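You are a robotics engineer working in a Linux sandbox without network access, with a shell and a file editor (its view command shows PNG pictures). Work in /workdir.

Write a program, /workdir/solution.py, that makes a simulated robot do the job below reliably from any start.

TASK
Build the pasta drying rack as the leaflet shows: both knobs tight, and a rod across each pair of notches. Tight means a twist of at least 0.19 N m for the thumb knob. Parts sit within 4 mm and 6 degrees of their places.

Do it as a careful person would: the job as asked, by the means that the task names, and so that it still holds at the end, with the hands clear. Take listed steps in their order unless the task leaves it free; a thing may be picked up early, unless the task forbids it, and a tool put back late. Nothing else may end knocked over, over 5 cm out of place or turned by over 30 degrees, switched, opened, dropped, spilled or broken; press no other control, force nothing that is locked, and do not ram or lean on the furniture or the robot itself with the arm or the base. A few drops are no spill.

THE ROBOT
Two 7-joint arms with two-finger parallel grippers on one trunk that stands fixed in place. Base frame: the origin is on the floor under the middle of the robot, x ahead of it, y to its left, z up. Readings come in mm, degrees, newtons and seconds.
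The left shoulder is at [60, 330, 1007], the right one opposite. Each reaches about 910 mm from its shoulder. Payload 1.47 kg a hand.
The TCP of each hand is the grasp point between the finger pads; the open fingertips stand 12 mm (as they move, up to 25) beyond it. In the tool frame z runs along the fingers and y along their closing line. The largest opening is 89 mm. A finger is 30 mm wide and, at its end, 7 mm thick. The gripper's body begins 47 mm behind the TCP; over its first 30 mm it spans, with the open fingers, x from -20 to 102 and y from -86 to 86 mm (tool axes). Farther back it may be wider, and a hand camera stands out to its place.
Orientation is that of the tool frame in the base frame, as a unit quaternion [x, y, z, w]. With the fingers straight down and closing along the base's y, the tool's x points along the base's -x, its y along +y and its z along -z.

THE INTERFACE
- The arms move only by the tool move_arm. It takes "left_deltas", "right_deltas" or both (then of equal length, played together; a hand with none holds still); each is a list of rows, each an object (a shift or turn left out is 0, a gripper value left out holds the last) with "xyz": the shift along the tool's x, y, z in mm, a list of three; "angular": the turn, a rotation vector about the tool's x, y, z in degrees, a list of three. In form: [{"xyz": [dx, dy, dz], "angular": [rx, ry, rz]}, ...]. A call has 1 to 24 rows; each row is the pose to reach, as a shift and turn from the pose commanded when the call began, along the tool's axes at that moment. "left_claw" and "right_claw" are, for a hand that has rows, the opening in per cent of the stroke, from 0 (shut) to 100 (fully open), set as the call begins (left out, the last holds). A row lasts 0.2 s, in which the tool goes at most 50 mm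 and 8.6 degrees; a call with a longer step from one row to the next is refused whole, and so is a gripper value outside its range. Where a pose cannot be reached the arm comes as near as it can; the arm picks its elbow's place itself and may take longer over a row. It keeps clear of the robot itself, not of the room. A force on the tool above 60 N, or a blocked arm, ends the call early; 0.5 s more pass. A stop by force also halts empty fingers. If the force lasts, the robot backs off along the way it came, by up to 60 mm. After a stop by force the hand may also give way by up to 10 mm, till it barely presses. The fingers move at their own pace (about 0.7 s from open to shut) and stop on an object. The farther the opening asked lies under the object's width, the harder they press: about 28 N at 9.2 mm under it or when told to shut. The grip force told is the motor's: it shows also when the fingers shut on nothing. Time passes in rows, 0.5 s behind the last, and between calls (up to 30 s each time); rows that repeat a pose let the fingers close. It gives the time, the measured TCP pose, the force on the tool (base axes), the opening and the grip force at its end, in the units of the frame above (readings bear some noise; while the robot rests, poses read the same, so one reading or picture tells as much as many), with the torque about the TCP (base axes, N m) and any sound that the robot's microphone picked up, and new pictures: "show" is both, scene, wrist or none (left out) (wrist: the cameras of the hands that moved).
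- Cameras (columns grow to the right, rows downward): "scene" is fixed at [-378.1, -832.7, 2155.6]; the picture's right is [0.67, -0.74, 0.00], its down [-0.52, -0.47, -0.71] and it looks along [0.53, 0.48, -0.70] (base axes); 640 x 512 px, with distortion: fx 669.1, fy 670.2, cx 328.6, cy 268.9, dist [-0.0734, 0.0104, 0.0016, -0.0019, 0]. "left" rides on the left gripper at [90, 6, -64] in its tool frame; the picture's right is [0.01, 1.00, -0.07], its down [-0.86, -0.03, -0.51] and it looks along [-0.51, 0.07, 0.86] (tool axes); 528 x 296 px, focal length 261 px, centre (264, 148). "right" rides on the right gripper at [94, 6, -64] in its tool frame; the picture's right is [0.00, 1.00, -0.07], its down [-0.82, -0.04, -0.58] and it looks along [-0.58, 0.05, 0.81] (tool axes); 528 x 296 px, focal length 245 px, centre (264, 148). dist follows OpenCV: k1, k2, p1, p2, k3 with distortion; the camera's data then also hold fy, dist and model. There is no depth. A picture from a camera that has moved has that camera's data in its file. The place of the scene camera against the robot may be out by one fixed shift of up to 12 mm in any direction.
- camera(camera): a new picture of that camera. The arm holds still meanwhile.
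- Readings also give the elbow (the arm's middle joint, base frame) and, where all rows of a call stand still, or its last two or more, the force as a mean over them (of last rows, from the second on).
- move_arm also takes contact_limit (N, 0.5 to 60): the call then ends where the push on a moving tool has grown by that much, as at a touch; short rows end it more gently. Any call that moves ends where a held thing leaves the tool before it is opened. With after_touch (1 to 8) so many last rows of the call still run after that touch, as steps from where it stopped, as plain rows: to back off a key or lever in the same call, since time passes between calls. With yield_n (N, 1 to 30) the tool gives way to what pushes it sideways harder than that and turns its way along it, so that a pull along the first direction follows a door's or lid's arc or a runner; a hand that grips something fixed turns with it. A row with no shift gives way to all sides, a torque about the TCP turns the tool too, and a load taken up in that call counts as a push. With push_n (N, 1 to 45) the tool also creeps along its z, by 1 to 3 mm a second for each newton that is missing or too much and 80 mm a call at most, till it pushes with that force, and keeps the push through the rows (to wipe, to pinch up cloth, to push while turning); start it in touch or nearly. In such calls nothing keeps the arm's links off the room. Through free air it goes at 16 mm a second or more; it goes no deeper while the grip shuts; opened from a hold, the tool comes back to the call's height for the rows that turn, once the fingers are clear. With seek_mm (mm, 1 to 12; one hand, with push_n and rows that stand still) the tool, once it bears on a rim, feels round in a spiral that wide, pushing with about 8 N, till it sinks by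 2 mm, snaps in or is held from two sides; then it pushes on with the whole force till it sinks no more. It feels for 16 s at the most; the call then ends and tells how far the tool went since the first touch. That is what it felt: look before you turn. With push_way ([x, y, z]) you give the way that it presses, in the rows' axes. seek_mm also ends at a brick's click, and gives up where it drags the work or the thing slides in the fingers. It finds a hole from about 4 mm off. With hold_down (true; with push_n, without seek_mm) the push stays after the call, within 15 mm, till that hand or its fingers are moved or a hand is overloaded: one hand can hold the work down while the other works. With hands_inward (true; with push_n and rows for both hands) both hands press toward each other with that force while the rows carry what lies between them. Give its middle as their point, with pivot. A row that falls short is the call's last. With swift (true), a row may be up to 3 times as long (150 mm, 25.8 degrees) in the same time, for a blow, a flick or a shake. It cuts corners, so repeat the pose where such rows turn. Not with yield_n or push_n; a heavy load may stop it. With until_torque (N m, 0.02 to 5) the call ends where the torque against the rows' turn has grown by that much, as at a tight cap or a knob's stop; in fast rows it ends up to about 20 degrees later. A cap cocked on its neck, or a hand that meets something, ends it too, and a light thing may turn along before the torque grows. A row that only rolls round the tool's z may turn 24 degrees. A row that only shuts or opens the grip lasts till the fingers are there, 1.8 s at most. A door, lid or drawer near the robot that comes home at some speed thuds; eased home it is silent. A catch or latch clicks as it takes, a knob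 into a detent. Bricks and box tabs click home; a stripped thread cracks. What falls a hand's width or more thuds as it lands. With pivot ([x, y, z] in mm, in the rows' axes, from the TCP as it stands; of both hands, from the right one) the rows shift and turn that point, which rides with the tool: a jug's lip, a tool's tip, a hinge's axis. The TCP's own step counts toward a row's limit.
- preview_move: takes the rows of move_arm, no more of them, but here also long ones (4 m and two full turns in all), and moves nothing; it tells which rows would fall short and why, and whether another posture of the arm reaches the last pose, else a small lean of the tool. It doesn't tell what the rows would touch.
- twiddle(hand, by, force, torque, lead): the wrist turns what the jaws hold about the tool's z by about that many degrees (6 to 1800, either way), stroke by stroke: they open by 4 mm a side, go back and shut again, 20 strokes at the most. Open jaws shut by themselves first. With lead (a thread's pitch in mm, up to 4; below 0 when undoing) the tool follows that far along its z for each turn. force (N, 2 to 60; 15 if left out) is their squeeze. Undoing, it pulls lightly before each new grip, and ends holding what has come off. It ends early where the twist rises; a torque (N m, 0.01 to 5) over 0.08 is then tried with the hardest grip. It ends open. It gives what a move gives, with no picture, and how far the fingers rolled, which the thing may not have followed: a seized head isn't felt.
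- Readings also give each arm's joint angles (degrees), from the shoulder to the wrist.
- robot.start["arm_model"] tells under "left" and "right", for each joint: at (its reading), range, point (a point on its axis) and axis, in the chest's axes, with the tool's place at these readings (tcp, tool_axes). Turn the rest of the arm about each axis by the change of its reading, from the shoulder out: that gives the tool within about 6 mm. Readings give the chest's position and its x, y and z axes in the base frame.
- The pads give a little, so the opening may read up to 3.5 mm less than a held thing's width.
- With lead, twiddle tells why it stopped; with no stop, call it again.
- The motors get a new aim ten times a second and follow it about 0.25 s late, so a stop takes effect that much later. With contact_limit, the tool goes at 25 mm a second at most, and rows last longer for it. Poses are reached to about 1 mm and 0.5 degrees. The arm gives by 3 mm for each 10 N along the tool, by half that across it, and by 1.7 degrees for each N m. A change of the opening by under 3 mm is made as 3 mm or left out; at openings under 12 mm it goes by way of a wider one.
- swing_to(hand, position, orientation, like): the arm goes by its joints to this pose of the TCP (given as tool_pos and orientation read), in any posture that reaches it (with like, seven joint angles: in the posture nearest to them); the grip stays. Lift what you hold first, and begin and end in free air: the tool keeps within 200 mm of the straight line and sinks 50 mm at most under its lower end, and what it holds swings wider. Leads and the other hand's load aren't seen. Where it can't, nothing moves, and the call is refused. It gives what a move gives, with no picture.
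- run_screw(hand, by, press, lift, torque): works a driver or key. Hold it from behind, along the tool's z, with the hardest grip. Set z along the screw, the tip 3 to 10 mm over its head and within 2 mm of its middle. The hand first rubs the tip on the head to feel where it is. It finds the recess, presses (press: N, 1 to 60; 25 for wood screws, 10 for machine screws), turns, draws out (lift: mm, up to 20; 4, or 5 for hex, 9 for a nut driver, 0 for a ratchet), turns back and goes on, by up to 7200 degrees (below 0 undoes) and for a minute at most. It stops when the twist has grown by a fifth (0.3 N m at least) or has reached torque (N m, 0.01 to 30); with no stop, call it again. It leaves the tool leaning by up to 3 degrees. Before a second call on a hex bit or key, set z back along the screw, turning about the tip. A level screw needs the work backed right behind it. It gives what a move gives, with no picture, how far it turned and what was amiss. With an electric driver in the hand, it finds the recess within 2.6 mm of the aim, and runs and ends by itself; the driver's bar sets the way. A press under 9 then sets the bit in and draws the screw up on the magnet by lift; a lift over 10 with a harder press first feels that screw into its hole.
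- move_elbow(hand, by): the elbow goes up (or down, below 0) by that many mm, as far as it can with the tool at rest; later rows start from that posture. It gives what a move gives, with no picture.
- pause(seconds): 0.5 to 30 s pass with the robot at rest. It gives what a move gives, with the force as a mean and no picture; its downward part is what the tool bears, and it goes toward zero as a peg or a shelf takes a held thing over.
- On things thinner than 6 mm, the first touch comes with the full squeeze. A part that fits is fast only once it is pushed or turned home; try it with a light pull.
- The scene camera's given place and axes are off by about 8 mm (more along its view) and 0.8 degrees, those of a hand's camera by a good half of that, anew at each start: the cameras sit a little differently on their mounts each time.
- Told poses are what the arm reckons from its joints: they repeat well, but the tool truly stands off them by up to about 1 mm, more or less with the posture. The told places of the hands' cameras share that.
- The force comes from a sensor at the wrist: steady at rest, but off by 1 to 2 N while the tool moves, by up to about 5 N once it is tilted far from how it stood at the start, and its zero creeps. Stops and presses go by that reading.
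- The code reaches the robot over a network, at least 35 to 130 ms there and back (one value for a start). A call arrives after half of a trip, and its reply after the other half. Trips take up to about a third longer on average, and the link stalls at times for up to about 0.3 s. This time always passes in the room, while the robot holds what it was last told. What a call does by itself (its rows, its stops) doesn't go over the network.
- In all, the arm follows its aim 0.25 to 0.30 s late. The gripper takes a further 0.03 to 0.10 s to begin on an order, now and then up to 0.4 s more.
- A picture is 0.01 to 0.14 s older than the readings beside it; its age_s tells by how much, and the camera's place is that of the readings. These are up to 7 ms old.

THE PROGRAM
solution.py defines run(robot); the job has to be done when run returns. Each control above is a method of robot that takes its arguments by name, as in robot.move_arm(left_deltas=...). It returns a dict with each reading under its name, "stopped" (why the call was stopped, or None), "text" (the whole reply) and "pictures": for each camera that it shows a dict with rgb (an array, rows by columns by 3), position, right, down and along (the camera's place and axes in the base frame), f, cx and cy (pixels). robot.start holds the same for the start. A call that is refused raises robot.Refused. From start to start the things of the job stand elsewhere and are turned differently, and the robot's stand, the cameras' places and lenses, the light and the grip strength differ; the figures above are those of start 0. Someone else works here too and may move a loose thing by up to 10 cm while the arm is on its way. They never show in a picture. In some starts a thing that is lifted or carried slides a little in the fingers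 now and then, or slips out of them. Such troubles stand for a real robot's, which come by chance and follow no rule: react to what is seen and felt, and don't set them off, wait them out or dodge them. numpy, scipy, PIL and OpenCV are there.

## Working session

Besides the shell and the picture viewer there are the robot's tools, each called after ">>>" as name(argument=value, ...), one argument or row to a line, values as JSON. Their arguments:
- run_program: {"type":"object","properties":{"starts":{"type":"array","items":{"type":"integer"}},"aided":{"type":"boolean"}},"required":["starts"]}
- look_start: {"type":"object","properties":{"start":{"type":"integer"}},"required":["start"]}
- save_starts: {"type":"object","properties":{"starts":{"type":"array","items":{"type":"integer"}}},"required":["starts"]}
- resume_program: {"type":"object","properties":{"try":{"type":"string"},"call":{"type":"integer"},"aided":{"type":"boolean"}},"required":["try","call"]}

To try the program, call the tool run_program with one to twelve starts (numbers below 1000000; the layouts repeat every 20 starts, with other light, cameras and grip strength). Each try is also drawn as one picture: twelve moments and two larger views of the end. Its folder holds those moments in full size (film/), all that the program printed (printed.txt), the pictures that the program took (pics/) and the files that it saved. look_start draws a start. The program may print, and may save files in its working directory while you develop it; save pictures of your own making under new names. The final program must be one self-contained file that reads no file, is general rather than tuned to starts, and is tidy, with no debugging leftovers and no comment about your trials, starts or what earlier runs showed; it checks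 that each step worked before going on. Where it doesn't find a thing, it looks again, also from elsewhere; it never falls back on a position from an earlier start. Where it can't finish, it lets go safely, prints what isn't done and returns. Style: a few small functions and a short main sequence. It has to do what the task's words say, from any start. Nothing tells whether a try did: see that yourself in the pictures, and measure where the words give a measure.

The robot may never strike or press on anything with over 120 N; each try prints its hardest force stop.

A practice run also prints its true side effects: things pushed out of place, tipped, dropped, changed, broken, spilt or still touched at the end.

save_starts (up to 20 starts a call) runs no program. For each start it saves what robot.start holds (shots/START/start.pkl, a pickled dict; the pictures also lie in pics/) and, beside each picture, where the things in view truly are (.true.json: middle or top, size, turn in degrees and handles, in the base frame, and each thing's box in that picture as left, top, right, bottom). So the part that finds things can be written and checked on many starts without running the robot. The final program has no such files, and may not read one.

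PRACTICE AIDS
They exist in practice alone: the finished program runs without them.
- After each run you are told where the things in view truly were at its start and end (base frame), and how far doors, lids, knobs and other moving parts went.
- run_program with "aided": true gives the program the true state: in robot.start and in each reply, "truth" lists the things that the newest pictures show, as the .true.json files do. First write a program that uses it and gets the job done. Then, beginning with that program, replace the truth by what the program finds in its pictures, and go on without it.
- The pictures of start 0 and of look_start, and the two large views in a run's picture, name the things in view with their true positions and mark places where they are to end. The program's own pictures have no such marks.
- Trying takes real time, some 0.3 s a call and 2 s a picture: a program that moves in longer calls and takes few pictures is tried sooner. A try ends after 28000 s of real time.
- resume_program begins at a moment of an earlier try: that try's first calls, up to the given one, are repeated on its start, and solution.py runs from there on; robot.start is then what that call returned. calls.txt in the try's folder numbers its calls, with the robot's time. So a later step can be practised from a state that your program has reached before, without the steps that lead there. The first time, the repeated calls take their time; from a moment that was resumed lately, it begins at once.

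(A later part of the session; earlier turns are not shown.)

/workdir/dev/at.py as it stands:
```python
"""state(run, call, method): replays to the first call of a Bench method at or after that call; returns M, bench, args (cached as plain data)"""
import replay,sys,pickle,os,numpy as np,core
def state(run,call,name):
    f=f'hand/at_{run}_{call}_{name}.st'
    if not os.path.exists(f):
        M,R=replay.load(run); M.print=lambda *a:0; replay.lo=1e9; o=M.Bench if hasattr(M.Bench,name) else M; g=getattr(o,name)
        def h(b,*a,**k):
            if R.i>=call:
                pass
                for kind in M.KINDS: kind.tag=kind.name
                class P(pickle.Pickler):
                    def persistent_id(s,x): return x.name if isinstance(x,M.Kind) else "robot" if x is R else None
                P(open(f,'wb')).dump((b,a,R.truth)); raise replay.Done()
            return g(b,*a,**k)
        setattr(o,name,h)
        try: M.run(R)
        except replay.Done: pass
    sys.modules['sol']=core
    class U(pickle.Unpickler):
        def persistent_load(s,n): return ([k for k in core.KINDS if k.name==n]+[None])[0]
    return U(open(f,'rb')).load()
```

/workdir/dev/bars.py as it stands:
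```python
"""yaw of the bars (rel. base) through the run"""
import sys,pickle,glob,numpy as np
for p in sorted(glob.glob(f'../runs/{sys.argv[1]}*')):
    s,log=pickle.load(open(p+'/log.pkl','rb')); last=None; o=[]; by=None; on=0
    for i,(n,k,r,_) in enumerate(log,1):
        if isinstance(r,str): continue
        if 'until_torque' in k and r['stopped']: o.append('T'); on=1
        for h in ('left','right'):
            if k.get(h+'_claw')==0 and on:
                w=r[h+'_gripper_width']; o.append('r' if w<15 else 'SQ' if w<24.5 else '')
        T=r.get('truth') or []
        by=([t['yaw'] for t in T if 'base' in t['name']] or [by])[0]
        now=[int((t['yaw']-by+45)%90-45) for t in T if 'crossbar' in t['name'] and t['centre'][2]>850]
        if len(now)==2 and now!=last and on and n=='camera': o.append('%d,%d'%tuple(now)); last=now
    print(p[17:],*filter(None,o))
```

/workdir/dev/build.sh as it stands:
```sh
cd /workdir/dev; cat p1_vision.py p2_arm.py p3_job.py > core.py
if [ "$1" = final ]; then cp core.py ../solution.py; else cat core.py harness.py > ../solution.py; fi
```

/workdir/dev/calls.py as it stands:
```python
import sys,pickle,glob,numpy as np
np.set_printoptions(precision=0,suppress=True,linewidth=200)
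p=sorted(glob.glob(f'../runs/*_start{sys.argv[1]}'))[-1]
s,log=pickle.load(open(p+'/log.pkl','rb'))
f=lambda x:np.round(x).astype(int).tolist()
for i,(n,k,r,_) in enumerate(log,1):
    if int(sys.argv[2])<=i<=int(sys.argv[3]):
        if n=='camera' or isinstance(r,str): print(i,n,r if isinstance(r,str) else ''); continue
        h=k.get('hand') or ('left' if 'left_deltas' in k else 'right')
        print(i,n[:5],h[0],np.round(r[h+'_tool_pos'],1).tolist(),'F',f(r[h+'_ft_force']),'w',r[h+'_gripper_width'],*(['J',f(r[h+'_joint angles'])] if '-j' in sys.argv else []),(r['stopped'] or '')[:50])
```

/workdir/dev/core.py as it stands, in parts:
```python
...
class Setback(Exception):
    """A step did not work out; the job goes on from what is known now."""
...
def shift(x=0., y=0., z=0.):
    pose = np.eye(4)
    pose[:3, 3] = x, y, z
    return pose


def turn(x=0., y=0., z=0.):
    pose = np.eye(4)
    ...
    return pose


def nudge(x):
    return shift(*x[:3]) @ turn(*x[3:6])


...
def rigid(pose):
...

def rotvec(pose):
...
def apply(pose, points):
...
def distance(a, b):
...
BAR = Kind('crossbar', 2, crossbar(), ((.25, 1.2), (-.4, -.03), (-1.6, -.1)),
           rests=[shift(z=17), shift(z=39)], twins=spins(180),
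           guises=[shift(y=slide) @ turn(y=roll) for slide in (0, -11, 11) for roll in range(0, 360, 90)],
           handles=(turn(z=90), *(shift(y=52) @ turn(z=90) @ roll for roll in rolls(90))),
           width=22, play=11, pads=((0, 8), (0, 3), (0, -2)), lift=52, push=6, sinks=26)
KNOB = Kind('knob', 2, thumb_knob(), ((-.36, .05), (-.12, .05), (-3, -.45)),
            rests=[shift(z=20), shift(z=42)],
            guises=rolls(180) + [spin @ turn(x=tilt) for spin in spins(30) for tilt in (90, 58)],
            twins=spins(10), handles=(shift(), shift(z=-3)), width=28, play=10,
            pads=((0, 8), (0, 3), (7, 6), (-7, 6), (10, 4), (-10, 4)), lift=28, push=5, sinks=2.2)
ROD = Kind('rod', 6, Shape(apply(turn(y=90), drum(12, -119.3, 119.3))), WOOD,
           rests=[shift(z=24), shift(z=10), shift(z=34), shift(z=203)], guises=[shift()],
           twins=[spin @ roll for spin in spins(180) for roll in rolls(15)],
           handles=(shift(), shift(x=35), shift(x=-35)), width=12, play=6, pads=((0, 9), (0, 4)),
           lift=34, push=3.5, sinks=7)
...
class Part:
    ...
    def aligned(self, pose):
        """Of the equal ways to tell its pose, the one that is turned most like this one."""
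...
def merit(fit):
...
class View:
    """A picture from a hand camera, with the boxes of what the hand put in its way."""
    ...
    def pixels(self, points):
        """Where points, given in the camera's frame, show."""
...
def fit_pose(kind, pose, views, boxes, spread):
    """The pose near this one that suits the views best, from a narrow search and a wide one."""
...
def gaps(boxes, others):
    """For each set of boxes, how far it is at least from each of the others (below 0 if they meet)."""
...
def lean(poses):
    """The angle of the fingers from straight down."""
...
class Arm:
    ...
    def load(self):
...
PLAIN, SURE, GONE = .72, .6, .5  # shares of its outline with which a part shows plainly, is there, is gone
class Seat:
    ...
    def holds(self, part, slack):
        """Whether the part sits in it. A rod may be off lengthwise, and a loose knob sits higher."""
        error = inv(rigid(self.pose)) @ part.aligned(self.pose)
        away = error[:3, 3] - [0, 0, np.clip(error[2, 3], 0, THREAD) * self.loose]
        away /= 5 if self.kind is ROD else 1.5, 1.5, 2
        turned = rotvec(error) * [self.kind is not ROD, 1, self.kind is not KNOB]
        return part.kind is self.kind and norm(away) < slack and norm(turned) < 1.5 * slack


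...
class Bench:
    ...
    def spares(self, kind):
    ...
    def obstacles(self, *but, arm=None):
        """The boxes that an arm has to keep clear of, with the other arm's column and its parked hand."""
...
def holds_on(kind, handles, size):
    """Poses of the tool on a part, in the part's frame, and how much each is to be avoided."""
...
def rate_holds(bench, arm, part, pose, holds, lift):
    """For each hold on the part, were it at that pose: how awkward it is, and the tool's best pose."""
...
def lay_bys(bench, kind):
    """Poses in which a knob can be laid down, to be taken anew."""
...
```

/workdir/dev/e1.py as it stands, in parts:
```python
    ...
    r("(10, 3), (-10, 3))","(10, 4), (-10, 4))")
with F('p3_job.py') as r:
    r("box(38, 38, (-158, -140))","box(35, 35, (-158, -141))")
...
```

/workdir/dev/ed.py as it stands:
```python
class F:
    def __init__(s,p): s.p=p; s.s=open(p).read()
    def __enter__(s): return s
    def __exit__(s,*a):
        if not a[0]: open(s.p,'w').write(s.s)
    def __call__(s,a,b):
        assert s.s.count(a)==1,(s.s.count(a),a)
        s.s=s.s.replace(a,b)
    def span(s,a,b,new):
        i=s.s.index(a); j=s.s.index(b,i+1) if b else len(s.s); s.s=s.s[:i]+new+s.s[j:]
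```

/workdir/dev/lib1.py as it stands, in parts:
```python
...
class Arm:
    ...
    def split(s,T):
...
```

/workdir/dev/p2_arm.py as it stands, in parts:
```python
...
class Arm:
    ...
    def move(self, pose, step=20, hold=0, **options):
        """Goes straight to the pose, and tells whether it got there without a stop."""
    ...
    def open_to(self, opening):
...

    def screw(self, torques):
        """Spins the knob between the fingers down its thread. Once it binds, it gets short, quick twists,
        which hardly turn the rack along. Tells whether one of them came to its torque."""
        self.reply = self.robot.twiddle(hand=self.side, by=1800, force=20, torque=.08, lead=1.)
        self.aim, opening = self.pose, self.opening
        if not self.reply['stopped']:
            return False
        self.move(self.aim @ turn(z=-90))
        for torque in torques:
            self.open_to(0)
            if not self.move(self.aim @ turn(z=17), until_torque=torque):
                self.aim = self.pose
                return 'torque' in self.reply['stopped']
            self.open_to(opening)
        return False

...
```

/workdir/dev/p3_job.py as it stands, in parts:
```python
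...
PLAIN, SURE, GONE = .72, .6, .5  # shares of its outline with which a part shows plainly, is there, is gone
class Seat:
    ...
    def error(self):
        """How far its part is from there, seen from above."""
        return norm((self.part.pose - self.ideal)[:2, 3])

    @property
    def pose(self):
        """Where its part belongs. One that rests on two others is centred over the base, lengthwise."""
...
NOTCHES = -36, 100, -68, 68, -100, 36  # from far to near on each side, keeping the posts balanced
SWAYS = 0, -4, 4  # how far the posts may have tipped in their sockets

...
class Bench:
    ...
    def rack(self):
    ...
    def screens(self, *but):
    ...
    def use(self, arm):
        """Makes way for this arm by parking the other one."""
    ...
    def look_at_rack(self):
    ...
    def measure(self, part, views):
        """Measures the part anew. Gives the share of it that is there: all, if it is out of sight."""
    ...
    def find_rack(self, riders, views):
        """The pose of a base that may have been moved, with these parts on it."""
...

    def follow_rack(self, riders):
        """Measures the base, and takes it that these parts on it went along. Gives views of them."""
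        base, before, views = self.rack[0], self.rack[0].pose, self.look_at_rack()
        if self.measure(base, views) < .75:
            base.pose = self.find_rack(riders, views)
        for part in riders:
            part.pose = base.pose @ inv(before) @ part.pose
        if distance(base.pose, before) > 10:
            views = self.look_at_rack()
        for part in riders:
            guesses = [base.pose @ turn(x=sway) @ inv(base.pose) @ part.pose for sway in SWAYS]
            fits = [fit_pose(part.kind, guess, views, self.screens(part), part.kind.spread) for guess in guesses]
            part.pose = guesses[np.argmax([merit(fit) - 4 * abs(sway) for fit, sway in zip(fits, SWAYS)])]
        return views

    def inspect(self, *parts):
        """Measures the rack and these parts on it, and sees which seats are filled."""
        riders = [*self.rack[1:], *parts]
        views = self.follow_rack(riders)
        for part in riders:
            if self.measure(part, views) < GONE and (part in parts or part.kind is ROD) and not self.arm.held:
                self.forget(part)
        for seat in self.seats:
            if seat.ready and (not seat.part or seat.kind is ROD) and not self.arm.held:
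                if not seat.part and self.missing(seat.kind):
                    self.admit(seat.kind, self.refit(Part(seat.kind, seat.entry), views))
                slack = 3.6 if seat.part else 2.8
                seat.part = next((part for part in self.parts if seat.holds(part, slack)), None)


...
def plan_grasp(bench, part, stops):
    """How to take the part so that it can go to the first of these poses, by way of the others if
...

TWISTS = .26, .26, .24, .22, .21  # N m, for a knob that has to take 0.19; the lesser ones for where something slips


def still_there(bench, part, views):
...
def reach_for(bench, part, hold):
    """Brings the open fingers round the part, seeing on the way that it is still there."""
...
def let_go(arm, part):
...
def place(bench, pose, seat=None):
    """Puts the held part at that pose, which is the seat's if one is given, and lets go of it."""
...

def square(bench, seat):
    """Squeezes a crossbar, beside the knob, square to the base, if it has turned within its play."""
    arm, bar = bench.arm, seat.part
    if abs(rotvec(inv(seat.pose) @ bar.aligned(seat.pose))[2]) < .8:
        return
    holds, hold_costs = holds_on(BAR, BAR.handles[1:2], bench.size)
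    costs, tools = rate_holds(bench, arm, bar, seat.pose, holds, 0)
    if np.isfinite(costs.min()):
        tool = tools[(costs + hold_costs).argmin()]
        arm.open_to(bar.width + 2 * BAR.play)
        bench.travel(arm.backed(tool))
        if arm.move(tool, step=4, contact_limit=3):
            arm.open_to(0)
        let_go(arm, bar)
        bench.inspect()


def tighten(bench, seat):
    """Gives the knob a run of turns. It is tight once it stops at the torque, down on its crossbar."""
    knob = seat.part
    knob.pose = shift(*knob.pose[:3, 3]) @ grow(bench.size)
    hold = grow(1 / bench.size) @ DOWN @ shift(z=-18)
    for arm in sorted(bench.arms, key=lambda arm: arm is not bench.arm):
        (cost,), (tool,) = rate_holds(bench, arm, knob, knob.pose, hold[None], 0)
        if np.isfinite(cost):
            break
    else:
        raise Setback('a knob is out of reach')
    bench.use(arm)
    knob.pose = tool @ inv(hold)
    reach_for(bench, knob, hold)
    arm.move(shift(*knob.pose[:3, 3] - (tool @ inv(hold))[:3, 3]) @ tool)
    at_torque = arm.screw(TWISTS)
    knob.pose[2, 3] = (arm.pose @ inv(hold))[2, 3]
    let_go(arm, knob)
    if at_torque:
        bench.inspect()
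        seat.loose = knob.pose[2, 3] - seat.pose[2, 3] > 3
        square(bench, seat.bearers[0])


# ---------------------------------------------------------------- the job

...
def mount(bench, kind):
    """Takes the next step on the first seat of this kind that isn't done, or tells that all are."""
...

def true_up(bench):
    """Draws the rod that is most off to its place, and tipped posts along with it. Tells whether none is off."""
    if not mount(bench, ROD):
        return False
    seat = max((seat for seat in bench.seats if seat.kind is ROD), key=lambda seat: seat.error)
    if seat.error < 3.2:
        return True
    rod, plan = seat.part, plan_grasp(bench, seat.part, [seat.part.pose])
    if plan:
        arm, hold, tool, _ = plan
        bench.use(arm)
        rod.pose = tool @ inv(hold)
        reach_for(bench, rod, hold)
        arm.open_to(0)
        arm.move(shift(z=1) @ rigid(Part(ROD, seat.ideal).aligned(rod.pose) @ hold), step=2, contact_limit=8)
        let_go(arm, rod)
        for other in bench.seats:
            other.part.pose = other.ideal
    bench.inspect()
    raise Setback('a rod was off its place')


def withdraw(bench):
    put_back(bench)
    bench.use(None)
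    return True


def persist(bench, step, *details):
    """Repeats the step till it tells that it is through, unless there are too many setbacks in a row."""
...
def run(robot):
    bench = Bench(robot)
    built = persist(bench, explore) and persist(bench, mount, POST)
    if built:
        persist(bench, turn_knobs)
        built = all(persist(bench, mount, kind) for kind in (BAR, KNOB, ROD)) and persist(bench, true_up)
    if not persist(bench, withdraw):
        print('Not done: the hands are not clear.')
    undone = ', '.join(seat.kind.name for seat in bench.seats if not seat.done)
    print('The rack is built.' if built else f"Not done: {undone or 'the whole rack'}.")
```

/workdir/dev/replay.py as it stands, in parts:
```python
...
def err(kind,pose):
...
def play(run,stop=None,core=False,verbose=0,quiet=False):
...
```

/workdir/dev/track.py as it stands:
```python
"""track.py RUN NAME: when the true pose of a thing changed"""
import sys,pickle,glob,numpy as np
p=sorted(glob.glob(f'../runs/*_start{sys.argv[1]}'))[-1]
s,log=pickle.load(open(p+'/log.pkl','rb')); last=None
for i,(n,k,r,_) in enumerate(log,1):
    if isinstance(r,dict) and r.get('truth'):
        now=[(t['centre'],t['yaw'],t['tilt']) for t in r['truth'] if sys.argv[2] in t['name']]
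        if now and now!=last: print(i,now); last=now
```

```bash
cd /workdir/dev && python3 - <<'E'
from ed import F
with F('p2_arm.py') as r:
    r.span("    def screw(self, torques):","        for torque in torques:",'''    def spin(self):
        """Spins the knob between the fingers down its thread for a while. Tells whether that came to a stop."""
        self.reply = self.robot.twiddle(hand=self.side, by=1800, force=20, torque=.08, lead=1.)
        self.aim = self.pose
        return bool(self.reply['stopped'])

    def twist(self, torques):
        """Gives it short twists, which hardly turn the rack along. Tells whether one came to its torque."""
        opening = self.opening
        self.move(self.aim @ turn(z=-90))
''')
with F('p3_job.py') as r:
    r("TWISTS = .26, .26, .24, .22, .21  #","TWISTS = .25, .23, .21, .21  #")
    r('''        """How far its part is from there, seen from above."""
        return norm((self.part.pose - self.ideal)[:2, 3])
''','''        """How far its part is from there, seen from above. A crossbar can also turn, within its play."""
        error = inv(rigid(self.ideal)) @ self.part.aligned(self.ideal)
        return norm(error[:2, 3]) + 2 * abs(rotvec(error)[2]) * (self.kind is BAR)
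''')
    r("SWAYS = 0, -4, 4  # how far the posts may have tipped in their sockets","TIPPED = [turn(x, y) for x, y in product((0, -4, 4), repeat=2)]  # how a post can stand in its socket")
    r.span("    def follow_rack(self, riders):","    def inspect(self, *parts):",'''    def follow_tipping(self, riders, views):
        """Sees by each crossbar whether its post has tipped. What rests on both goes along halfway."""
        for bar in (part for part in riders if part.kind is BAR):
            ideal = min((seat.ideal for seat in self.seats if seat.kind is BAR), key=lambda p: distance(p, bar.pose))
            before, foot = bar.aligned(ideal), ideal @ shift(z=-181)
            fits = [fit_pose(BAR, guess, views, self.screens(bar), BAR.spread)
                    for guess in (before, *foot @ TIPPED @ inv(foot) @ ideal)]
            best = max(fits, key=merit)
            if merit(best) > max(merit(fits[0]), 0) + 15 and distance(best.pose, before) > 3:
                change = inv(foot) @ best.pose @ inv(before) @ foot
                for part in riders:
                    share = 1 - abs((inv(foot) @ part.pose)[0, 3]) / 180
                    part.pose = foot @ nudge(share * np.r_[change[:3, 3], rotvec(change)]) @ inv(foot) @ part.pose

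    def follow_rack(self, riders):
        """Measures the base, and takes it that these parts on it went along. Gives views of them."""
        base, before, views = self.rack[0], self.rack[0].pose, self.look_at_rack()
        self.follow_tipping(riders, views)
        if self.measure(base, views) < .75:
            base.pose = self.find_rack(riders, views)
        for part in riders:
            part.pose = base.pose @ inv(before) @ part.pose
        if distance(base.pose, before) > 2:
            views = self.look_at_rack()
            self.follow_tipping(riders, views)
        return views

''')
    r.span("def square(bench, seat):","def tighten(bench, seat):",'''def draw_home(bench, seat):
    """Grips a mounted part and draws it, within its play, to its very place. A tipped post comes along."""
    part, plan = seat.part, plan_grasp(bench, seat.part, [seat.part.pose])
    if plan:
        arm, hold, tool, _ = plan
        bench.use(arm)
        part.pose = tool @ inv(hold)
        reach_for(bench, part, hold)
        arm.open_to(0)
        arm.move(shift(z=.5) @ Part(part.kind, seat.ideal).aligned(part.pose) @ hold, step=2, contact_limit=8)
        let_go(arm, part)
    bench.inspect()
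    if seat.part and seat.error > TRUE:
        raise Setback(f'a {part.kind.name} stays off its place')


''')
    r('''    knob = seat.part
    knob.pose = shift(''','''    if seat.error > 2 * TRUE:
        return draw_home(bench, seat.bearers[0])
    knob = seat.part
    knob.pose = shift(''')
    r.span("    at_torque = arm.screw(TWISTS)","# ---------------------------------------------------------------- the job",'''    stopped = arm.spin()
    at_torque = stopped and arm.opening > knob.width and arm.twist(TWISTS)
    knob.pose[2, 3] = (arm.pose @ inv(hold))[2, 3]
    let_go(arm, knob)
    bench.inspect()
    seat.loose = not at_torque or knob.pose[2, 3] - seat.pose[2, 3] > 3
    if stopped and seat.loose:
        raise Setback('a knob does not get tight')


''')
    r.span("def true_up(bench):","def withdraw(bench):",'''def true_up(bench, kind):
    """Corrects the mounted part of this kind that is most off its place, or tells that none is."""
    if not mount(bench, kind):
        return False
    seat = max((seat for seat in bench.seats if seat.kind is kind), key=lambda seat: seat.error)
    if seat.error <= TRUE:
        return True
    draw_home(bench, seat)
    return False


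''')
    r("for where something slips\n","for where something slips\nTRUE = 3.2  # how far off its place a mounted part may be\n")
    r('''        built = all(persist(bench, mount, kind) for kind in (BAR, KNOB, ROD)) and persist(bench, true_up)
''','''        built = persist(bench, mount, BAR) and persist(bench, mount, KNOB)
    if built:
        persist(bench, true_up, BAR)
        built = persist(bench, mount, ROD) and persist(bench, true_up, ROD)
''')
E
grep -n "square\|SWAYS\|screw" p*.py replay.py; sed -n 70,100p replay.py | cut -c1-170
```

```text
    wrap(M,'mount',build)
    def check(g,b,*a):
        before=[s.part for s in b.seats]; st['rev']=1; r=g(b,*a); st['rev']=0; flush()
        for i,s in enumerate(b.seats):
            if s.bearers and s.ready and (s.part is not before[i] or verbose>1 or not s.part):
                near=[p for p in b.parts if p.kind is s.kind and M.distance(p.pose,s.pose)<15]
                for p in near:
                    e=M.inv(M.rigid(s.pose))@p.aligned(s.pose); say('seat',i,s.kind.name,bool(s.part),e[:3,3],M.rotvec(e))
        return r
    wrap(M.Bench,'inspect',check)
    def td(g,arm,pose,*a):
        h=g(arm,pose,*a); st.setdefault('td',[]).append(round(h,1)); return h
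    wrap(M,'touch_down',td)
    def si(g,arm,*a,**k):
        st['td']=[]; name=arm.held.kind.name; s=(arm.slip[:3,3],M.rotvec(arm.slip)[1].round(1),err(arm.held.kind,arm.pose@arm.grip))
        try: return g(arm,*a,**k)
        finally: say('set_in',name,arm.side,'lean%.0f'%M.lean(arm.pose),'slip',*s,'pecks',np.array(st['td']))
    wrap(M,'set_in',si)
    def pick(g,b,part,*a):
        if verbose or lo: say('pick',part.kind.name,b.arm.side,part.pose[:3,3],err(part.kind,part.pose))
        return g(b,part,*a)
    wrap(M,'pick',pick)
def play(run,stop=None,core=False,verbose=0,quiet=False):
    global lo
    if quiet: lo=1e9
    M,R=load(run,core); R.stop=stop; hook(M,verbose)
    try: M.run(R)
    except Done as e: say(e)
    except R.Refused: say('refused at top')
    return M,R
if __name__=='__main__':
```

```bash
cd /workdir/dev && python3 - <<'E'
from ed import F
with F('p3_job.py') as r:
    r.span("            fits = [fit_pose(BAR, guess, views, self.screens(bar)","                change = inv(foot)",'''            best = max((fit_pose(BAR, guess, views, self.screens(bar), BAR.spread)
                        for guess in (before, *foot @ TIPPED @ inv(foot) @ ideal)), key=merit)
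            if merit(best) > 15 and distance(best.pose, before) > 4:
''')
    r('''        turned = rotvec(error) * [self.kind is not ROD, 1, self.kind is not KNOB]
        return part.kind is self.kind and norm(away) < slack and norm(turned) < 1.5 * slack''','''        turned = rotvec(error) * ((0, 2, 2) if self.kind is ROD else (1, 1, self.kind is not KNOB))
        return part.kind is self.kind and norm(away) < slack and norm(turned) < 3 * slack''')
E
sh build.sh; cat > t2.py <<'E'
import at,replay,numpy as np,time
from core import *
np.set_printoptions(precision=1,suppress=True)
b,views,truth=at.state('220',660,'x')
class R: pass
R.truth=truth; replay.robot=R
t=time.time(); b.follow_tipping(b.rack[1:],views); print(time.time()-t)
print(*[p.kind.name[:4]+replay.err(p.kind,p.pose).split('y')[0] for p in b.rack]); print(b.measure(b.rack[0],views))
E
python3 t2.py; grep -v "^[0-9]* twiddle\|STOP" rp/027_start248.txt | cut -c1-170 | head -24
```

```text
0.6340246200561523
basee[-0.1  0.6 -0.2]  poste[ 1.4 -0.9 -4.5]  poste[ 0.   1.2 -3.1]  crose[ 0.7 -0.4 -2. ]  crose[ 0.   0.1 -1.4]  knobe[ 0.2  0.6 -2.2]  knobe[ 0.5  0.1 -2.6]  rode[-0.1 -0.7 -3.1]  rode[-1.3 -0.3 -0.8]  rode[ 1.1 -0.7 -3.5]  rode[ 0.8  0.4 -2.6]  rode[ 0.7  0.4 -3.1]  rode[ 0.6 -0.1 -1.8] 
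0.7014925373134329
114 set_in post left lean0 slip [ 0.5 -0.  -1.1] 0.1 e[ 0.4 -1.  -0.7] y-80 t1 pecks [-2.]
120 seat 1 post True [ 0.7 -0.4 -1.5] [-0.1 -0.  -0.2]
127 post 2v 0.63/302 d1.3 e[ 0.6  0.8 -2.3] y11 t0
134 set_in post left lean0 slip [-0.3 -0.   1. ] -0.4 e[-0.2  0.  -2.2] y10 t1 pecks [-2.4]
140 seat 2 post True [-0.1 -0.6 -1.7] [-0.4  0.   0.2]
146 rack not in place
160 admit knob True 0.81/476 e[ 0.5 -1.3 -2. ] y-162 t180
160 >> Setback: there is no knob that can be taken.
197 admit knob True 0.79/469 e[ 0.9 -0.1 -1.4] y-133 t180
233 admit knob True 0.74/394 e[ 0.7 -0.8 -1.7] y-93 t86
248 set_in crossbar left lean1 slip [-0.  -0.   0.2] 0.4 e[ 0.1 -1.4 -1.8] y100 t0 pecks [-0.3]
254 seat 3 crossbar True [ 0.6  0.1 -0.5] [-0.3  0.5  0. ]
269 set_in crossbar left lean0 slip [ 0.2 -0.   1. ] 0.1 e[ 0.3 -1.5 -1.4] y100 t0 pecks [0.9]
275 seat 4 crossbar True [ 0.2 -0.8 -0. ] [-0.3  0.   0.1]
282 knob 2v 0.66/314 d0.7 e[ 0.6 -0.8 -2.5] y-93 t86
296 set_in knob left lean77 slip [-1.  -0.   0.8] 2.4 e[-0.8 -2.1 -0.7] y-67 t3 pecks [6.2 0.9]
304 seat 5 knob True [ 0.  -0.3  4.8] [-0.   0.5 -0.3]
351 set_in knob left lean15 slip [ 0.3 -0.   0.2] 0.3 e[ 0.2 -2.4 -2.3] y-129 t2 pecks [ 4.2 -1.3]
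357 seat 6 knob True [-0.6  0.6  5.3] [0.5 0.6 0.4]
418 set_in rod right lean0 slip [0.1 0.  1.7] -0.5 e[0.2 0.1 1. ] y-88 t91 pecks [1.5]
420 end
```

```bash
cd /workdir/dev && python3 - <<'E'
from ed import F
with F('p3_job.py') as r:
    r.span("            before, foot = bar.aligned(ideal)","    def follow_rack(self, riders):",'''            foot = ideal @ shift(z=-STANDS)
            best = max((fit_pose(BAR, guess, views, self.screens(bar), BAR.spread)
                        for guess in (bar.pose, *foot @ TIPPED @ shift(z=STANDS))), key=merit)
            if best.share > SURE:
                x, y = np.degrees((inv(foot) @ (best.pose - bar.pose))[:2, 3] / STANDS)
                for part in riders:
                    share = 1 - abs((inv(foot) @ part.pose)[0, 3]) / 180
                    part.pose = foot @ turn(-share * y, share * x) @ inv(foot) @ part.pose
                bar.pose = best.pose

''')
    r("TIPPED = [","STANDS = 181  # how far a crossbar is over the foot of its post\nTIPPED = [")
    r("if best.share > SURE:","if merit(best) > 15:")
E
sh build.sh; python3 t2.py; cat > t3.py <<'E'
import at,replay,numpy as np,time
from core import *
np.set_printoptions(precision=1,suppress=True,linewidth=200)
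b,(kind,spares,goal),truth=at.state('248',140,'fetch')
k=spares[0]; print(k.pose[:3,3],rotvec(k.pose), 'gaps',gaps([k.box],b.obstacles(k)))
holds,hc=holds_on(KNOB,KNOB.handles,b.size); print(len(holds))
stops=[goal,*lay_bys(b,KNOB)]
c=np.array([[rate_holds(b,a,k,p,holds,KNOB.lift)[0] for a in b.arms] for p in (k.pose,*stops)])
print(np.isfinite(c).sum(2).T); print(np.isfinite(c[0]+c).sum((1,2))); print(np.isfinite(c[1]+c).sum((1,2)))
print(sorted(set(lean(k.pose@holds[np.isfinite(c[0,0])]).round())))
E
python3 t3.py
```

```text
0.645343542098999
basee[-0.1  0.6 -0.2]  poste[ 0.6  0.5 -2.5]  poste[-0.1  0.2 -1.2]  crose[ 0.7 -0.4 -2. ]  crose[-0.1 -0.  -1.2]  knobe[ 0.1  0.7 -0.2]  knobe[ 0.7 -0.3 -0.5]  rode[-0.  -0.8  0.3]  rode[-1.2 -0.4  1.8]  rode[ 1.1 -0.7  0.1]  rode[0.9 0.3 0.2]  rode[0.7 0.4 0.6]  rode[ 0.7 -0.2  1.2] 
0.7982456140350878
[748.  278.3 742.5] [-178.8   -7.5   -0.1] gaps [ -2.3  -3.6 165.7  62.3  64.4 255.5 196.2 402.1 414.8 390.2 378.7 425.8 367.7 123.9 117.8 220.7 602.7 614.6]
288
[[  0 156  53  21 152 135  96 134 152 134  96 133  52  21 143 145 104 121 142 144 103 122]
 [  0 144   0   0   0   0   0   0   0   0   0   0   0   0   0   0   0   0   0   0   0   0]]
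[0 0 0 0 0 0 0 0 0 0 0 0 0 0 0 0 0 0 0 0 0 0]
[  0 300  53   0  88  84  54  80  88  76  66  77  52   0  79  85  60  75  88  84  68  70]
[]
```

```bash
cd /workdir/dev && cat >> t3.py <<'E'
import pickle,cv2
foot=b.fixtures[1]@inv(box(500,(-20,330),(-150,3))); print('knob in leaflet frame',(inv(foot)@k.box)[:3,3], foot[:3,3])
s,log=pickle.load(open('../runs/027_start248/log.pkl','rb'))
print([t for n,kk,r,_ in log if n=='camera' for t in r['truth'] if 'leaflet' in t['name']][0])
out=[]
for i,(n,kk,r,_) in enumerate(log,1):
    if n=='camera' and 140<i<161:
        v=View(r['pictures']['left'],b.arms[0].camera,[]); im=np.ascontiguousarray(r['pictures']['left']['rgb'][...,::-1])
        P=apply(inv(v.pose)@foot,[[x,y,3] for x in range(-250,251,10) for y in range(0,100,10) if y==0 or abs(x)==250])
        for p in v.pixels(P[P[:,2]>20]): cv2.circle(im,tuple(np.int32(p).tolist()),1,(0,0,255),-1)
        out.append(im)
cv2.imwrite('a.png',np.hstack([out[1],out[-2]]))
E
python3 t3.py | tail -2
```

```text
knob in leaflet frame [-88.2  -1.1  18. ] [764.  190.  738.3]
{'name': 'pasta rack leaflet', 'centre': [862.0, 181.0, 870.0], 'size': [414.0, 190.0, 261.0], 'yaw': -90.0, 'tilt': 0, 'foot_top_z': [739.0, 1000.0]}
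```

View /workdir/dev/a.png

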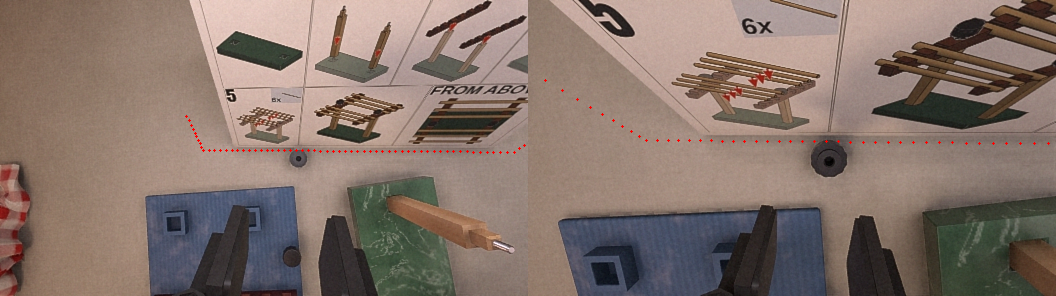

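```bash
cd /workdir/dev && python3 - <<'E'
from ed import F
with F('p3_job.py') as r:
    r('''        part, least = Part(kind, fit.pose), PLAIN if kind is KNOB and self.setbacks < 3 else SURE
''','''        sunk = max(0, self.table[2, 3] - apply(fit.pose, kind.shape.corners)[:, 2].min())
        part, least = Part(kind, shift(z=sunk) @ fit.pose), PLAIN if kind is KNOB and self.setbacks < 3 else SURE
''')
with F('t3.py') as r:
    r("k=spares[0]; ","k=spares[0]; k.pose=shift(z=b.table[2,3]-apply(k.pose,KNOB.shape.corners)[:,2].min())@k.pose; ")
E
sh build.sh; python3 t3.py | sed -n '3p;5p;7p'; (python3 replay.py 027_start256 100 240 > rp/027_start256.txt 2>&1 &) ; python3 replay.py 027_start249 310 533 -v > rp/027_start249.txt 2>&1; grep -B4 -A3 ">> Set" rp/027_start256.txt | cut -c1-170;  grep -B4 -A2 ">> Set" rp/027_start249.txt | cut -c1-170
```

```text
[[  2 156  53  21 152 135  96 134 152 134  96 133  52  21 143 145 104 121 142 144 103 122]
[2 0 0 2 1 0 0 0 1 1 1 1 0 2 1 1 0 0 0 1 1 1]
[np.float64(45.0), np.float64(60.0)]
196 set_in post left lean0 slip [0.7 0.  0.2] -0.4 e[ 0.6 -0.1 -0.7] y-17 t1 pecks [-1.2]
203 seat 2 post True [ 0.1  0.3 -1.1] [ 0.3 -0.2  0. ]
203 pick crossbar left [367.7 251.4 756.3] e[-0.3 -0.6 -0.7] y-91 t0
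211 cros 2v 0.62/582 d0.1 e[-34.7  -2.2  -0.7] y-91 t0
212 >> Setback: the fingers do not get round a crossbar.
219 admit crossbar True 0.91/1716 e[ 0.8 -0.6 -0.2] y-91 t0
219 pick crossbar left [403.8 253.4 756.8] e[ 0.8 -0.6 -0.2] y-91 t0
234 set_in crossbar left lean0 slip [-0.3  0.  -0.1] 0.3 e[0.9 0.7 0.2] y-107 t1 pecks [-0.5]
331 rod 2v 0.92/368 d1.8 e[0.2 0.2 0.4] y-5 t90
331 pick rod right [ 521.2 -237.8  772.4] e[0.2 0.2 0.4] y-5 t90
335 rod 1v 0.87/150 d0.5 e[0.4 0.7 0.3] y-5 t90
338 rod 2v 0.97/240 d24.4 e[ -1.7 -24.1   1.2] y-5 t90
339 >> Setback: a rod is no longer where it was.
353 admit rod True 0.90/450 e[ 0.2 -0.1  0.2] y-5 t90
358 rod 2v 0.92/368 d0.3 e[0.2 0.2 0.3] y-5 t90
```

>>> run_program(
  starts=[250,246,248,260,267,272],
  aided=true,
)

```text
start 250: the program ran to its end; ended at 720 s after 338 calls; force stops 0; side effects: none; picture: runs/029_start250/film.png
truly, at the start (base frame, mm): green marble base middle [474.0, 38.0, 745.0], turned 3.0 degrees; rack post middle [549.0, 437.0, 835.0], turned -94.0 degrees; notched crossbar middle [371.0, 381.0, 750.0], turned -93.0 degrees; rack post middle [543.0, 324.0, 835.0], turned -93.0 degrees; notched crossbar middle [426.0, 378.0, 750.0], turned -93.0 degrees; drying rod middle [319.0, -296.0, 754.0], turned -173.0 degrees; drying rod middle [361.0, -291.0, 754.0], turned -173.0 degrees; drying rod middle [404.0, -286.0, 754.0], turned -173.0 degrees; drying rod middle [446.0, -281.0, 754.0], turned -173.0 degrees; drying rod middle [486.0, -277.0, 754.0], turned 7.0 degrees; drying rod middle [529.0, -272.0, 754.0], turned 7.0 degrees; thumb knob middle [545.0, 224.0, 741.0], turned -157.0 degrees; thumb knob middle [577.0, 295.0, 749.0], turned 24.0 degrees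; purple drying mat middle [424.0, -284.0, 742.0], turned -83.0 degrees; blue drying mat middle [465.0, 375.0, 743.0], turned -93.0 degrees; pasta rack leaflet middle [747.0, 172.0, 865.0], turned -92.0 degrees
truly, at the end (base frame, mm): green marble base middle [475.0, 25.0, 745.0], turned -6.0 degrees; rack post middle [390.0, 34.0, 837.0], turned 177.0 degrees; notched crossbar middle [391.0, 34.0, 913.0], turned 87.0 degrees; rack post middle [628.0, 9.0, 812.0], turned -96.0 degrees; notched crossbar middle [689.0, 3.0, 856.0], turned 84.0 degrees; drying rod middle [319.0, -296.0, 754.0], turned -173.0 degrees; drying rod middle [361.0, -291.0, 754.0], turned -173.0 degrees; drying rod middle [404.0, -286.0, 754.0], turned -173.0 degrees; drying rod middle [486.0, -277.0, 754.0], turned 7.0 degrees; drying rod middle [529.0, -272.0, 754.0], turned 7.0 degrees; thumb knob middle [390.0, 34.0, 933.0], turned 78.0 degrees; thumb knob middle [709.0, 1.0, 871.0], turned 79.0 degrees; pasta rack leaflet middle [750.0, 172.0, 865.0], turned -91.0 degrees; purple drying mat middle [424.0, -284.0, 742.0], turned -83.0 degrees
Setback: the left arm was stopped: stopped (left hand): the held thing left the tool; the commanded pose is now the measured one.
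Setback: a crossbar stays off its place.
Setback: a crossbar is no longer where it was.
persist
    if step(bench, *details):
       ~~~~^^^^^^^^^^^^^^^^^
  File "solution.py", line 1324, in mount
    tighten(bench, seat)
    ~~~~~~~^^^^^^^^^^^^^
  File "solution.py", line 1282, in tighten
    return draw_home(bench, seat.bearers[0])
  File "solution.py", line 1265, in draw_home
    part, plan = seat.part, plan_grasp(bench, seat.part, [seat.part.pose])
                                                          ^^^^^^^^^^^^^^
AttributeError: 'NoneType' object has no attribute 'pose'

start 246: the program ran to its end; ended at 1320 s after 573 calls; force stops 0; side effects: none; picture: runs/029_start246/film.png
truly, at the start (base frame, mm): green marble base middle [533.0, 104.0, 759.0], turned -173.0 degrees; rack post middle [598.0, 408.0, 849.0], turned 86.0 degrees; notched crossbar middle [420.0, 354.0, 764.0], turned -94.0 degrees; rack post middle [590.0, 295.0, 849.0], turned -94.0 degrees; notched crossbar middle [474.0, 350.0, 764.0], turned -94.0 degrees; drying rod middle [413.0, -322.0, 768.0], turned 11.0 degrees; drying rod middle [449.0, -315.0, 768.0], turned 11.0 degrees; drying rod middle [487.0, -308.0, 768.0], turned -169.0 degrees; drying rod middle [524.0, -301.0, 768.0], turned -169.0 degrees; drying rod middle [560.0, -294.0, 768.0], turned -169.0 degrees; drying rod middle [596.0, -288.0, 768.0], turned -169.0 degrees; thumb knob middle [663.0, 287.0, 755.0], turned 14.0 degrees; thumb knob middle [661.0, 242.0, 755.0], turned 102.0 degrees; blue drying mat middle [513.0, 348.0, 757.0], turned -94.0 degrees; purple drying mat middle [505.0, -305.0, 756.0], turned -79.0 degrees
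truly, at the end (base frame, mm): green marble base middle [537.0, 100.0, 759.0], turned 169.0 degrees; rack post middle [454.0, 117.0, 851.0], turned 79.0 degrees; notched crossbar middle [454.0, 117.0, 926.0], turned 79.0 degrees; rack post middle [620.0, 85.0, 851.0], turned -101.0 degrees; notched crossbar middle [620.0, 85.0, 926.0], turned 79.0 degrees; drying rod middle [543.0, 135.0, 930.0], turned 79.0 degrees; drying rod middle [519.0, 9.0, 930.0], turned 79.0 degrees; drying rod middle [549.0, 164.0, 930.0], turned 79.0 degrees; drying rod middle [526.0, 39.0, 930.0], turned -101.0 degrees; drying rod middle [555.0, 193.0, 930.0], turned 79.0 degrees; drying rod middle [531.0, 68.0, 930.0], turned -101.0 degrees; thumb knob middle [620.0, 85.0, 945.0], turned -173.0 degrees; thumb knob middle [454.0, 117.0, 945.0], turned -86.0 degrees
Setback: a crossbar stays off its place.
The rack is built.

start 248: the program ran to its end; ended at 1218 s after 547 calls; force stops 0; side effects: none; picture: runs/029_start248/film.png
truly, at the start (base frame, mm): green marble base middle [591.0, 118.0, 753.0], turned -170.0 degrees; rack post middle [639.0, 482.0, 852.0], turned 11.0 degrees; notched crossbar middle [455.0, 394.0, 758.0], turned -85.0 degrees; rack post middle [650.0, 359.0, 852.0], turned -85.0 degrees; notched crossbar middle [515.0, 399.0, 758.0], turned -85.0 degrees; drying rod middle [521.0, -283.0, 762.0], turned 18.0 degrees; drying rod middle [556.0, -271.0, 762.0], turned 18.0 degrees; drying rod middle [593.0, -259.0, 762.0], turned -162.0 degrees; drying rod middle [629.0, -247.0, 762.0], turned -162.0 degrees; drying rod middle [665.0, -236.0, 762.0], turned -162.0 degrees; drying rod middle [700.0, -224.0, 762.0], turned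 -162.0 degrees; thumb knob middle [748.0, 280.0, 749.0], turned -162.0 degrees; thumb knob middle [593.0, 289.0, 757.0], turned -143.0 degrees; purple drying mat middle [610.0, -253.0, 749.0], turned -72.0 degrees; blue drying mat middle [558.0, 402.0, 751.0], turned -85.0 degrees
truly, at the end (base frame, mm): green marble base middle [591.0, 118.0, 753.0], turned -170.0 degrees; rack post middle [500.0, 102.0, 854.0], turned 10.0 degrees; notched crossbar middle [500.0, 102.0, 935.0], turned 100.0 degrees; rack post middle [682.0, 134.0, 854.0], turned -78.0 degrees; notched crossbar middle [683.0, 134.0, 935.0], turned 100.0 degrees; drying rod middle [584.0, 154.0, 941.0], turned 100.0 degrees; drying rod middle [608.0, 17.0, 941.0], turned 100.0 degrees; drying rod middle [577.0, 186.0, 941.0], turned 100.0 degrees; drying rod middle [603.0, 49.0, 941.0], turned -80.0 degrees; drying rod middle [572.0, 218.0, 941.0], turned 100.0 degrees; drying rod middle [595.0, 81.0, 941.0], turned -80.0 degrees; thumb knob middle [500.0, 102.0, 957.0], turned -150.0 degrees; thumb knob middle [682.0, 134.0, 957.0], turned 42.0 degrees
Setback: a post did not come up.
The rack is built.

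start 260: the program ran to its end; ended at 1266 s after 547 calls; force stops 0; side effects: none; picture: runs/029_start260/film.png
truly, at the start (base frame, mm): green marble base middle [663.0, -67.0, 750.0], turned -91.0 degrees; rack post middle [679.0, 317.0, 847.0], turned -89.0 degrees; notched crossbar middle [497.0, 232.0, 755.0], turned -86.0 degrees; rack post middle [688.0, 195.0, 847.0], turned -86.0 degrees; notched crossbar middle [556.0, 236.0, 755.0], turned -86.0 degrees; drying rod middle [556.0, -364.0, 760.0], turned -177.0 degrees; drying rod middle [595.0, -362.0, 760.0], turned -177.0 degrees; drying rod middle [635.0, -360.0, 760.0], turned -177.0 degrees; drying rod middle [675.0, -358.0, 760.0], turned -177.0 degrees; drying rod middle [713.0, -357.0, 760.0], turned 3.0 degrees; drying rod middle [753.0, -355.0, 760.0], turned 3.0 degrees; thumb knob middle [711.0, 348.0, 754.0], turned 105.0 degrees; thumb knob middle [643.0, 353.0, 754.0], turned 165.0 degrees; blue drying mat middle [598.0, 240.0, 748.0], turned -86.0 degrees
truly, at the end (base frame, mm): green marble base middle [663.0, -67.0, 750.0], turned -91.0 degrees; rack post middle [665.0, 25.0, 849.0], turned -90.0 degrees; notched crossbar middle [666.0, 25.0, 929.0], turned -2.0 degrees; rack post middle [662.0, -158.0, 849.0], turned -2.0 degrees; notched crossbar middle [662.0, -158.0, 929.0], turned 178.0 degrees; drying rod middle [562.0, -65.0, 934.0], turned -1.0 degrees; drying rod middle [595.0, -66.0, 934.0], turned -1.0 degrees; drying rod middle [627.0, -67.0, 934.0], turned -1.0 degrees; drying rod middle [700.0, -68.0, 934.0], turned -1.0 degrees; drying rod middle [732.0, -69.0, 934.0], turned -1.0 degrees; drying rod middle [765.0, -70.0, 934.0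], turned -1.0 degrees; thumb knob middle [665.0, 25.0, 951.0], turned -92.0 degrees; thumb knob middle [662.0, -158.0, 951.0], turned 65.0 degrees
The rack is built.

start 267: the program ran to its end; ended at 1207 s after 521 calls; force stops 0; side effects: none; picture: runs/029_start267/film.png
truly, at the start (base frame, mm): green marble base middle [530.0, 6.0, 760.0], turned -3.0 degrees; rack post middle [647.0, 405.0, 862.0], turned 84.0 degrees; notched crossbar middle [443.0, 352.0, 766.0], turned -96.0 degrees; rack post middle [634.0, 278.0, 862.0], turned -96.0 degrees; notched crossbar middle [504.0, 345.0, 766.0], turned -96.0 degrees; drying rod middle [369.0, -211.0, 770.0], turned 165.0 degrees; drying rod middle [406.0, -221.0, 770.0], turned 165.0 degrees; drying rod middle [441.0, -230.0, 770.0], turned -15.0 degrees; drying rod middle [478.0, -240.0, 770.0], turned -15.0 degrees; drying rod middle [515.0, -250.0, 770.0], turned -15.0 degrees; drying rod middle [552.0, -260.0, 770.0], turned -15.0 degrees; thumb knob middle [699.0, 316.0, 760.0], turned -108.0 degrees; thumb knob middle [562.0, 251.0, 765.0], turned 70.0 degrees; purple drying mat middle [460.0, -235.0, 757.0], turned -105.0 degrees; blue drying mat middle [549.0, 340.0, 758.0], turned -96.0 degrees; pasta rack leaflet middle [787.0, 0.0, 869.0], turned -90.0 degrees
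truly, at the end (base frame, mm): green marble base middle [530.0, 6.0, 760.0], turned -3.0 degrees; rack post middle [434.0, 12.0, 865.0], turned 88.0 degrees; notched crossbar middle [434.0, 12.0, 949.0], turned 87.0 degrees; rack post middle [626.0, 1.0, 865.0], turned -92.0 degrees; notched crossbar middle [626.0, 1.0, 949.0], turned 87.0 degrees; drying rod middle [532.0, 45.0, 955.0], turned -93.0 degrees; drying rod middle [533.0, 79.0, 955.0], turned -93.0 degrees; drying rod middle [535.0, 113.0, 955.0], turned 87.0 degrees; drying rod middle [530.0, -32.0, 955.0], turned -93.0 degrees; drying rod middle [527.0, -67.0, 955.0], turned -93.0 degrees; drying rod middle [525.0, -100.0, 955.0], turned -93.0 degrees; thumb knob middle [434.0, 12.0, 972.0], turned -90.0 degrees; thumb knob middle [626.0, 1.0, 972.0], turned -179.0 degrees
The rack is built.

start 272: the program ran to its end; ended at 1093 s after 494 calls; force stops 0; side effects: none; picture: runs/029_start272/film.png
truly, at the start (base frame, mm): green marble base middle [485.0, 137.0, 754.0], turned -100.0 degrees; rack post middle [479.0, 532.0, 854.0], turned 96.0 degrees; notched crossbar middle [294.0, 438.0, 759.0], turned -84.0 degrees; rack post middle [493.0, 407.0, 854.0], turned -84.0 degrees; notched crossbar middle [355.0, 445.0, 759.0], turned -84.0 degrees; drying rod middle [390.0, -206.0, 763.0], turned -2.0 degrees; drying rod middle [431.0, -207.0, 763.0], turned 178.0 degrees; drying rod middle [468.0, -209.0, 763.0], turned -2.0 degrees; drying rod middle [507.0, -210.0, 763.0], turned -2.0 degrees; drying rod middle [545.0, -211.0, 763.0], turned -2.0 degrees; drying rod middle [584.0, -212.0, 763.0], turned -2.0 degrees; thumb knob middle [534.0, 359.0, 758.0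], turned -75.0 degrees; thumb knob middle [432.0, 331.0, 758.0], turned -17.0 degrees; purple drying mat middle [488.0, -209.0, 750.0], turned -92.0 degrees; blue drying mat middle [399.0, 449.0, 752.0], turned -84.0 degrees
truly, at the end (base frame, mm): green marble base middle [485.0, 137.0, 754.0], turned -100.0 degrees; rack post middle [501.0, 230.0, 856.0], turned 80.0 degrees; notched crossbar middle [502.0, 230.0, 939.0], turned 170.0 degrees; rack post middle [470.0, 44.0, 856.0], turned -100.0 degrees; notched crossbar middle [470.0, 44.0, 939.0], turned 170.0 degrees; drying rod middle [416.0, 150.0, 945.0], turned -10.0 degrees; drying rod middle [449.0, 145.0, 945.0], turned 170.0 degrees; drying rod middle [383.0, 156.0, 945.0], turned -10.0 degrees; drying rod middle [524.0, 133.0, 945.0], turned 170.0 degrees; drying rod middle [556.0, 125.0, 945.0], turned -10.0 degrees; drying rod middle [589.0, 118.0, 945.0], turned -10.0 degrees; thumb knob middle [470.0, 44.0, 961.0], turned -169.0 degrees; thumb knob middle [501.0, 230.0, 961.0], turned -100.0 degrees; blue drying mat middle [399.0, 449.0, 752.0], turned -84.0 degrees
The rack is built.
```

```bash
cd /workdir/dev && python3 tw.py 029 | sed 's/0.25 STOP/S/g' | head -2; python3 calls.py 250 286 316 | cut -c1-120; python3 track.py 250 crossbar | awk '$1>=240' | cut -c1-130 | tail -9; python3 bars.py 029
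```

```text
246 | 246 tw b-177 [S 8d T-0.19 b176 k1] | 344 tw b175 [0.25  17d T0.21 b175 k4] [0.23 STOP 4d T-0.01 b169 k7]
248 | 309 tw b-170 [S 7d T0.00 b-170 k0] | 371 tw b-170 [S 5d T0.01 b-170 k7]
286 camera 
287 swing l [477.1, 34.6, 1055.5] F [0, 1, 0] w 36.0 
288 swing l [450.0, 88.8, 1048.2] F [-1, 1, 0] w 36.0 
289 camera 
290 swing l [500.1, 88.0, 1047.9] F [0, 0, 0] w 36.0 
291 camera 
292 swing l [460.6, 69.4, 1095.4] F [0, 1, 0] w 36.0 
293 camera 
294 swing l [490.8, -19.9, 1095.5] F [0, 0, 0] w 36.0 
295 camera 
296 move_ l [490.8, -19.8, 1095.6] F [0, 1, 0] w 46.1 
297 swing l [570.2, 127.2, 1007.3] F [0, 0, 0] w 46.1 
298 swing l [575.5, 289.7, 919.0] F [0, 1, 1] w 46.1 
299 swing l [575.8, 291.0, 838.9] F [0, 1, 0] w 46.1 
300 camera 
301 move_ l [574.7, 293.6, 831.2] F [0, 0, 0] w 46.1 
302 move_ l [576.3, 295.6, 769.7] F [0, 0, 0] w 46.1 
303 camera 
304 move_ l [576.1, 295.7, 769.6] F [0, 0, 0] w 26.4 
305 move_ l [575.7, 295.6, 797.6] F [0, 0, 0] w 26.4 
306 swing l [592.9, 296.2, 914.2] F [0, 1, 0] w 26.4 
307 swing l [575.6, 295.7, 1038.1] F [0, 0, 0] w 26.4 
308 swing l [559.5, 3.5, 987.5] F [0, 1, 0] w 26.4 
309 camera 
310 move_ l [558.9, 3.3, 988.3] F [0, 1, 0] w 26.4 
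311 move_ l [558.1, -4.2, 988.6] F [0, 1, 0] w 26.4 
312 move_ l [559.3, -3.8, 964.5] F [0, 1, 1] w 26.4 stopped in row 12 (left hand): the force on the to
313 move_ l [558.1, -4.0, 968.5] F [0, 1, 0] w 26.4 
314 move_ l [559.5, 3.4, 968.1] F [0, 0, 0] w 26.4 
315 move_ l [559.4, 3.7, 959.5] F [0, 1, 0] w 26.4 stopped in row 5 (left hand): the force on the too
316 move_ l [558.4, 3.3, 959.4] F [0, 1, 0] w 36.5 
275 [([390.0, 34.0, 913.0], 93.0, 0), ([561.0, 40.0, 913.0], 92.0, 0)]
277 [([391.0, 34.0, 913.0], 93.0, 0), ([561.0, 40.0, 913.0], 92.0, 0)]
278 [([391.0, 34.0, 913.0], 87.0, 0), ([560.0, 6.0, 913.0], 84.0, 4)]
313 [([391.0, 34.0, 913.0], 87.0, 0), ([560.0, 5.0, 913.0], 84.0, 4)]
316 [([391.0, 34.0, 913.0], 87.0, 0), ([559.0, 4.0, 913.0], 84.0, 4)]
329 [([391.0, 34.0, 913.0], 87.0, 0), ([561.0, 17.0, 914.0], 84.0, 0)]
330 [([391.0, 34.0, 913.0], 87.0, 0), ([558.0, 17.0, 914.0], 84.0, 1)]
331 [([391.0, 34.0, 913.0], 87.0, 0), ([689.0, 3.0, 856.0], 83.0, 54)]
332 [([391.0, 34.0, 913.0], 87.0, 0), ([689.0, 3.0, 856.0], 84.0, 54)]
246 T 2,0 2,-1 2,-2 T -1,3 SQ 0,3 SQ 0,0 r r r r r r
248 T -1,0 -1,-3 T -1,0 r r 0,0 r r r r
250 T 3,0
260 T -4,0 -4,-2 T -4,-1 0,-1 r r r r r -1,-1 r
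267 T 0,0 0,-4 T 0,2 SQ 0,0 r r r r r r
272 T 2,0 2,-2 T 2,0 0,0 r r r r r r
```

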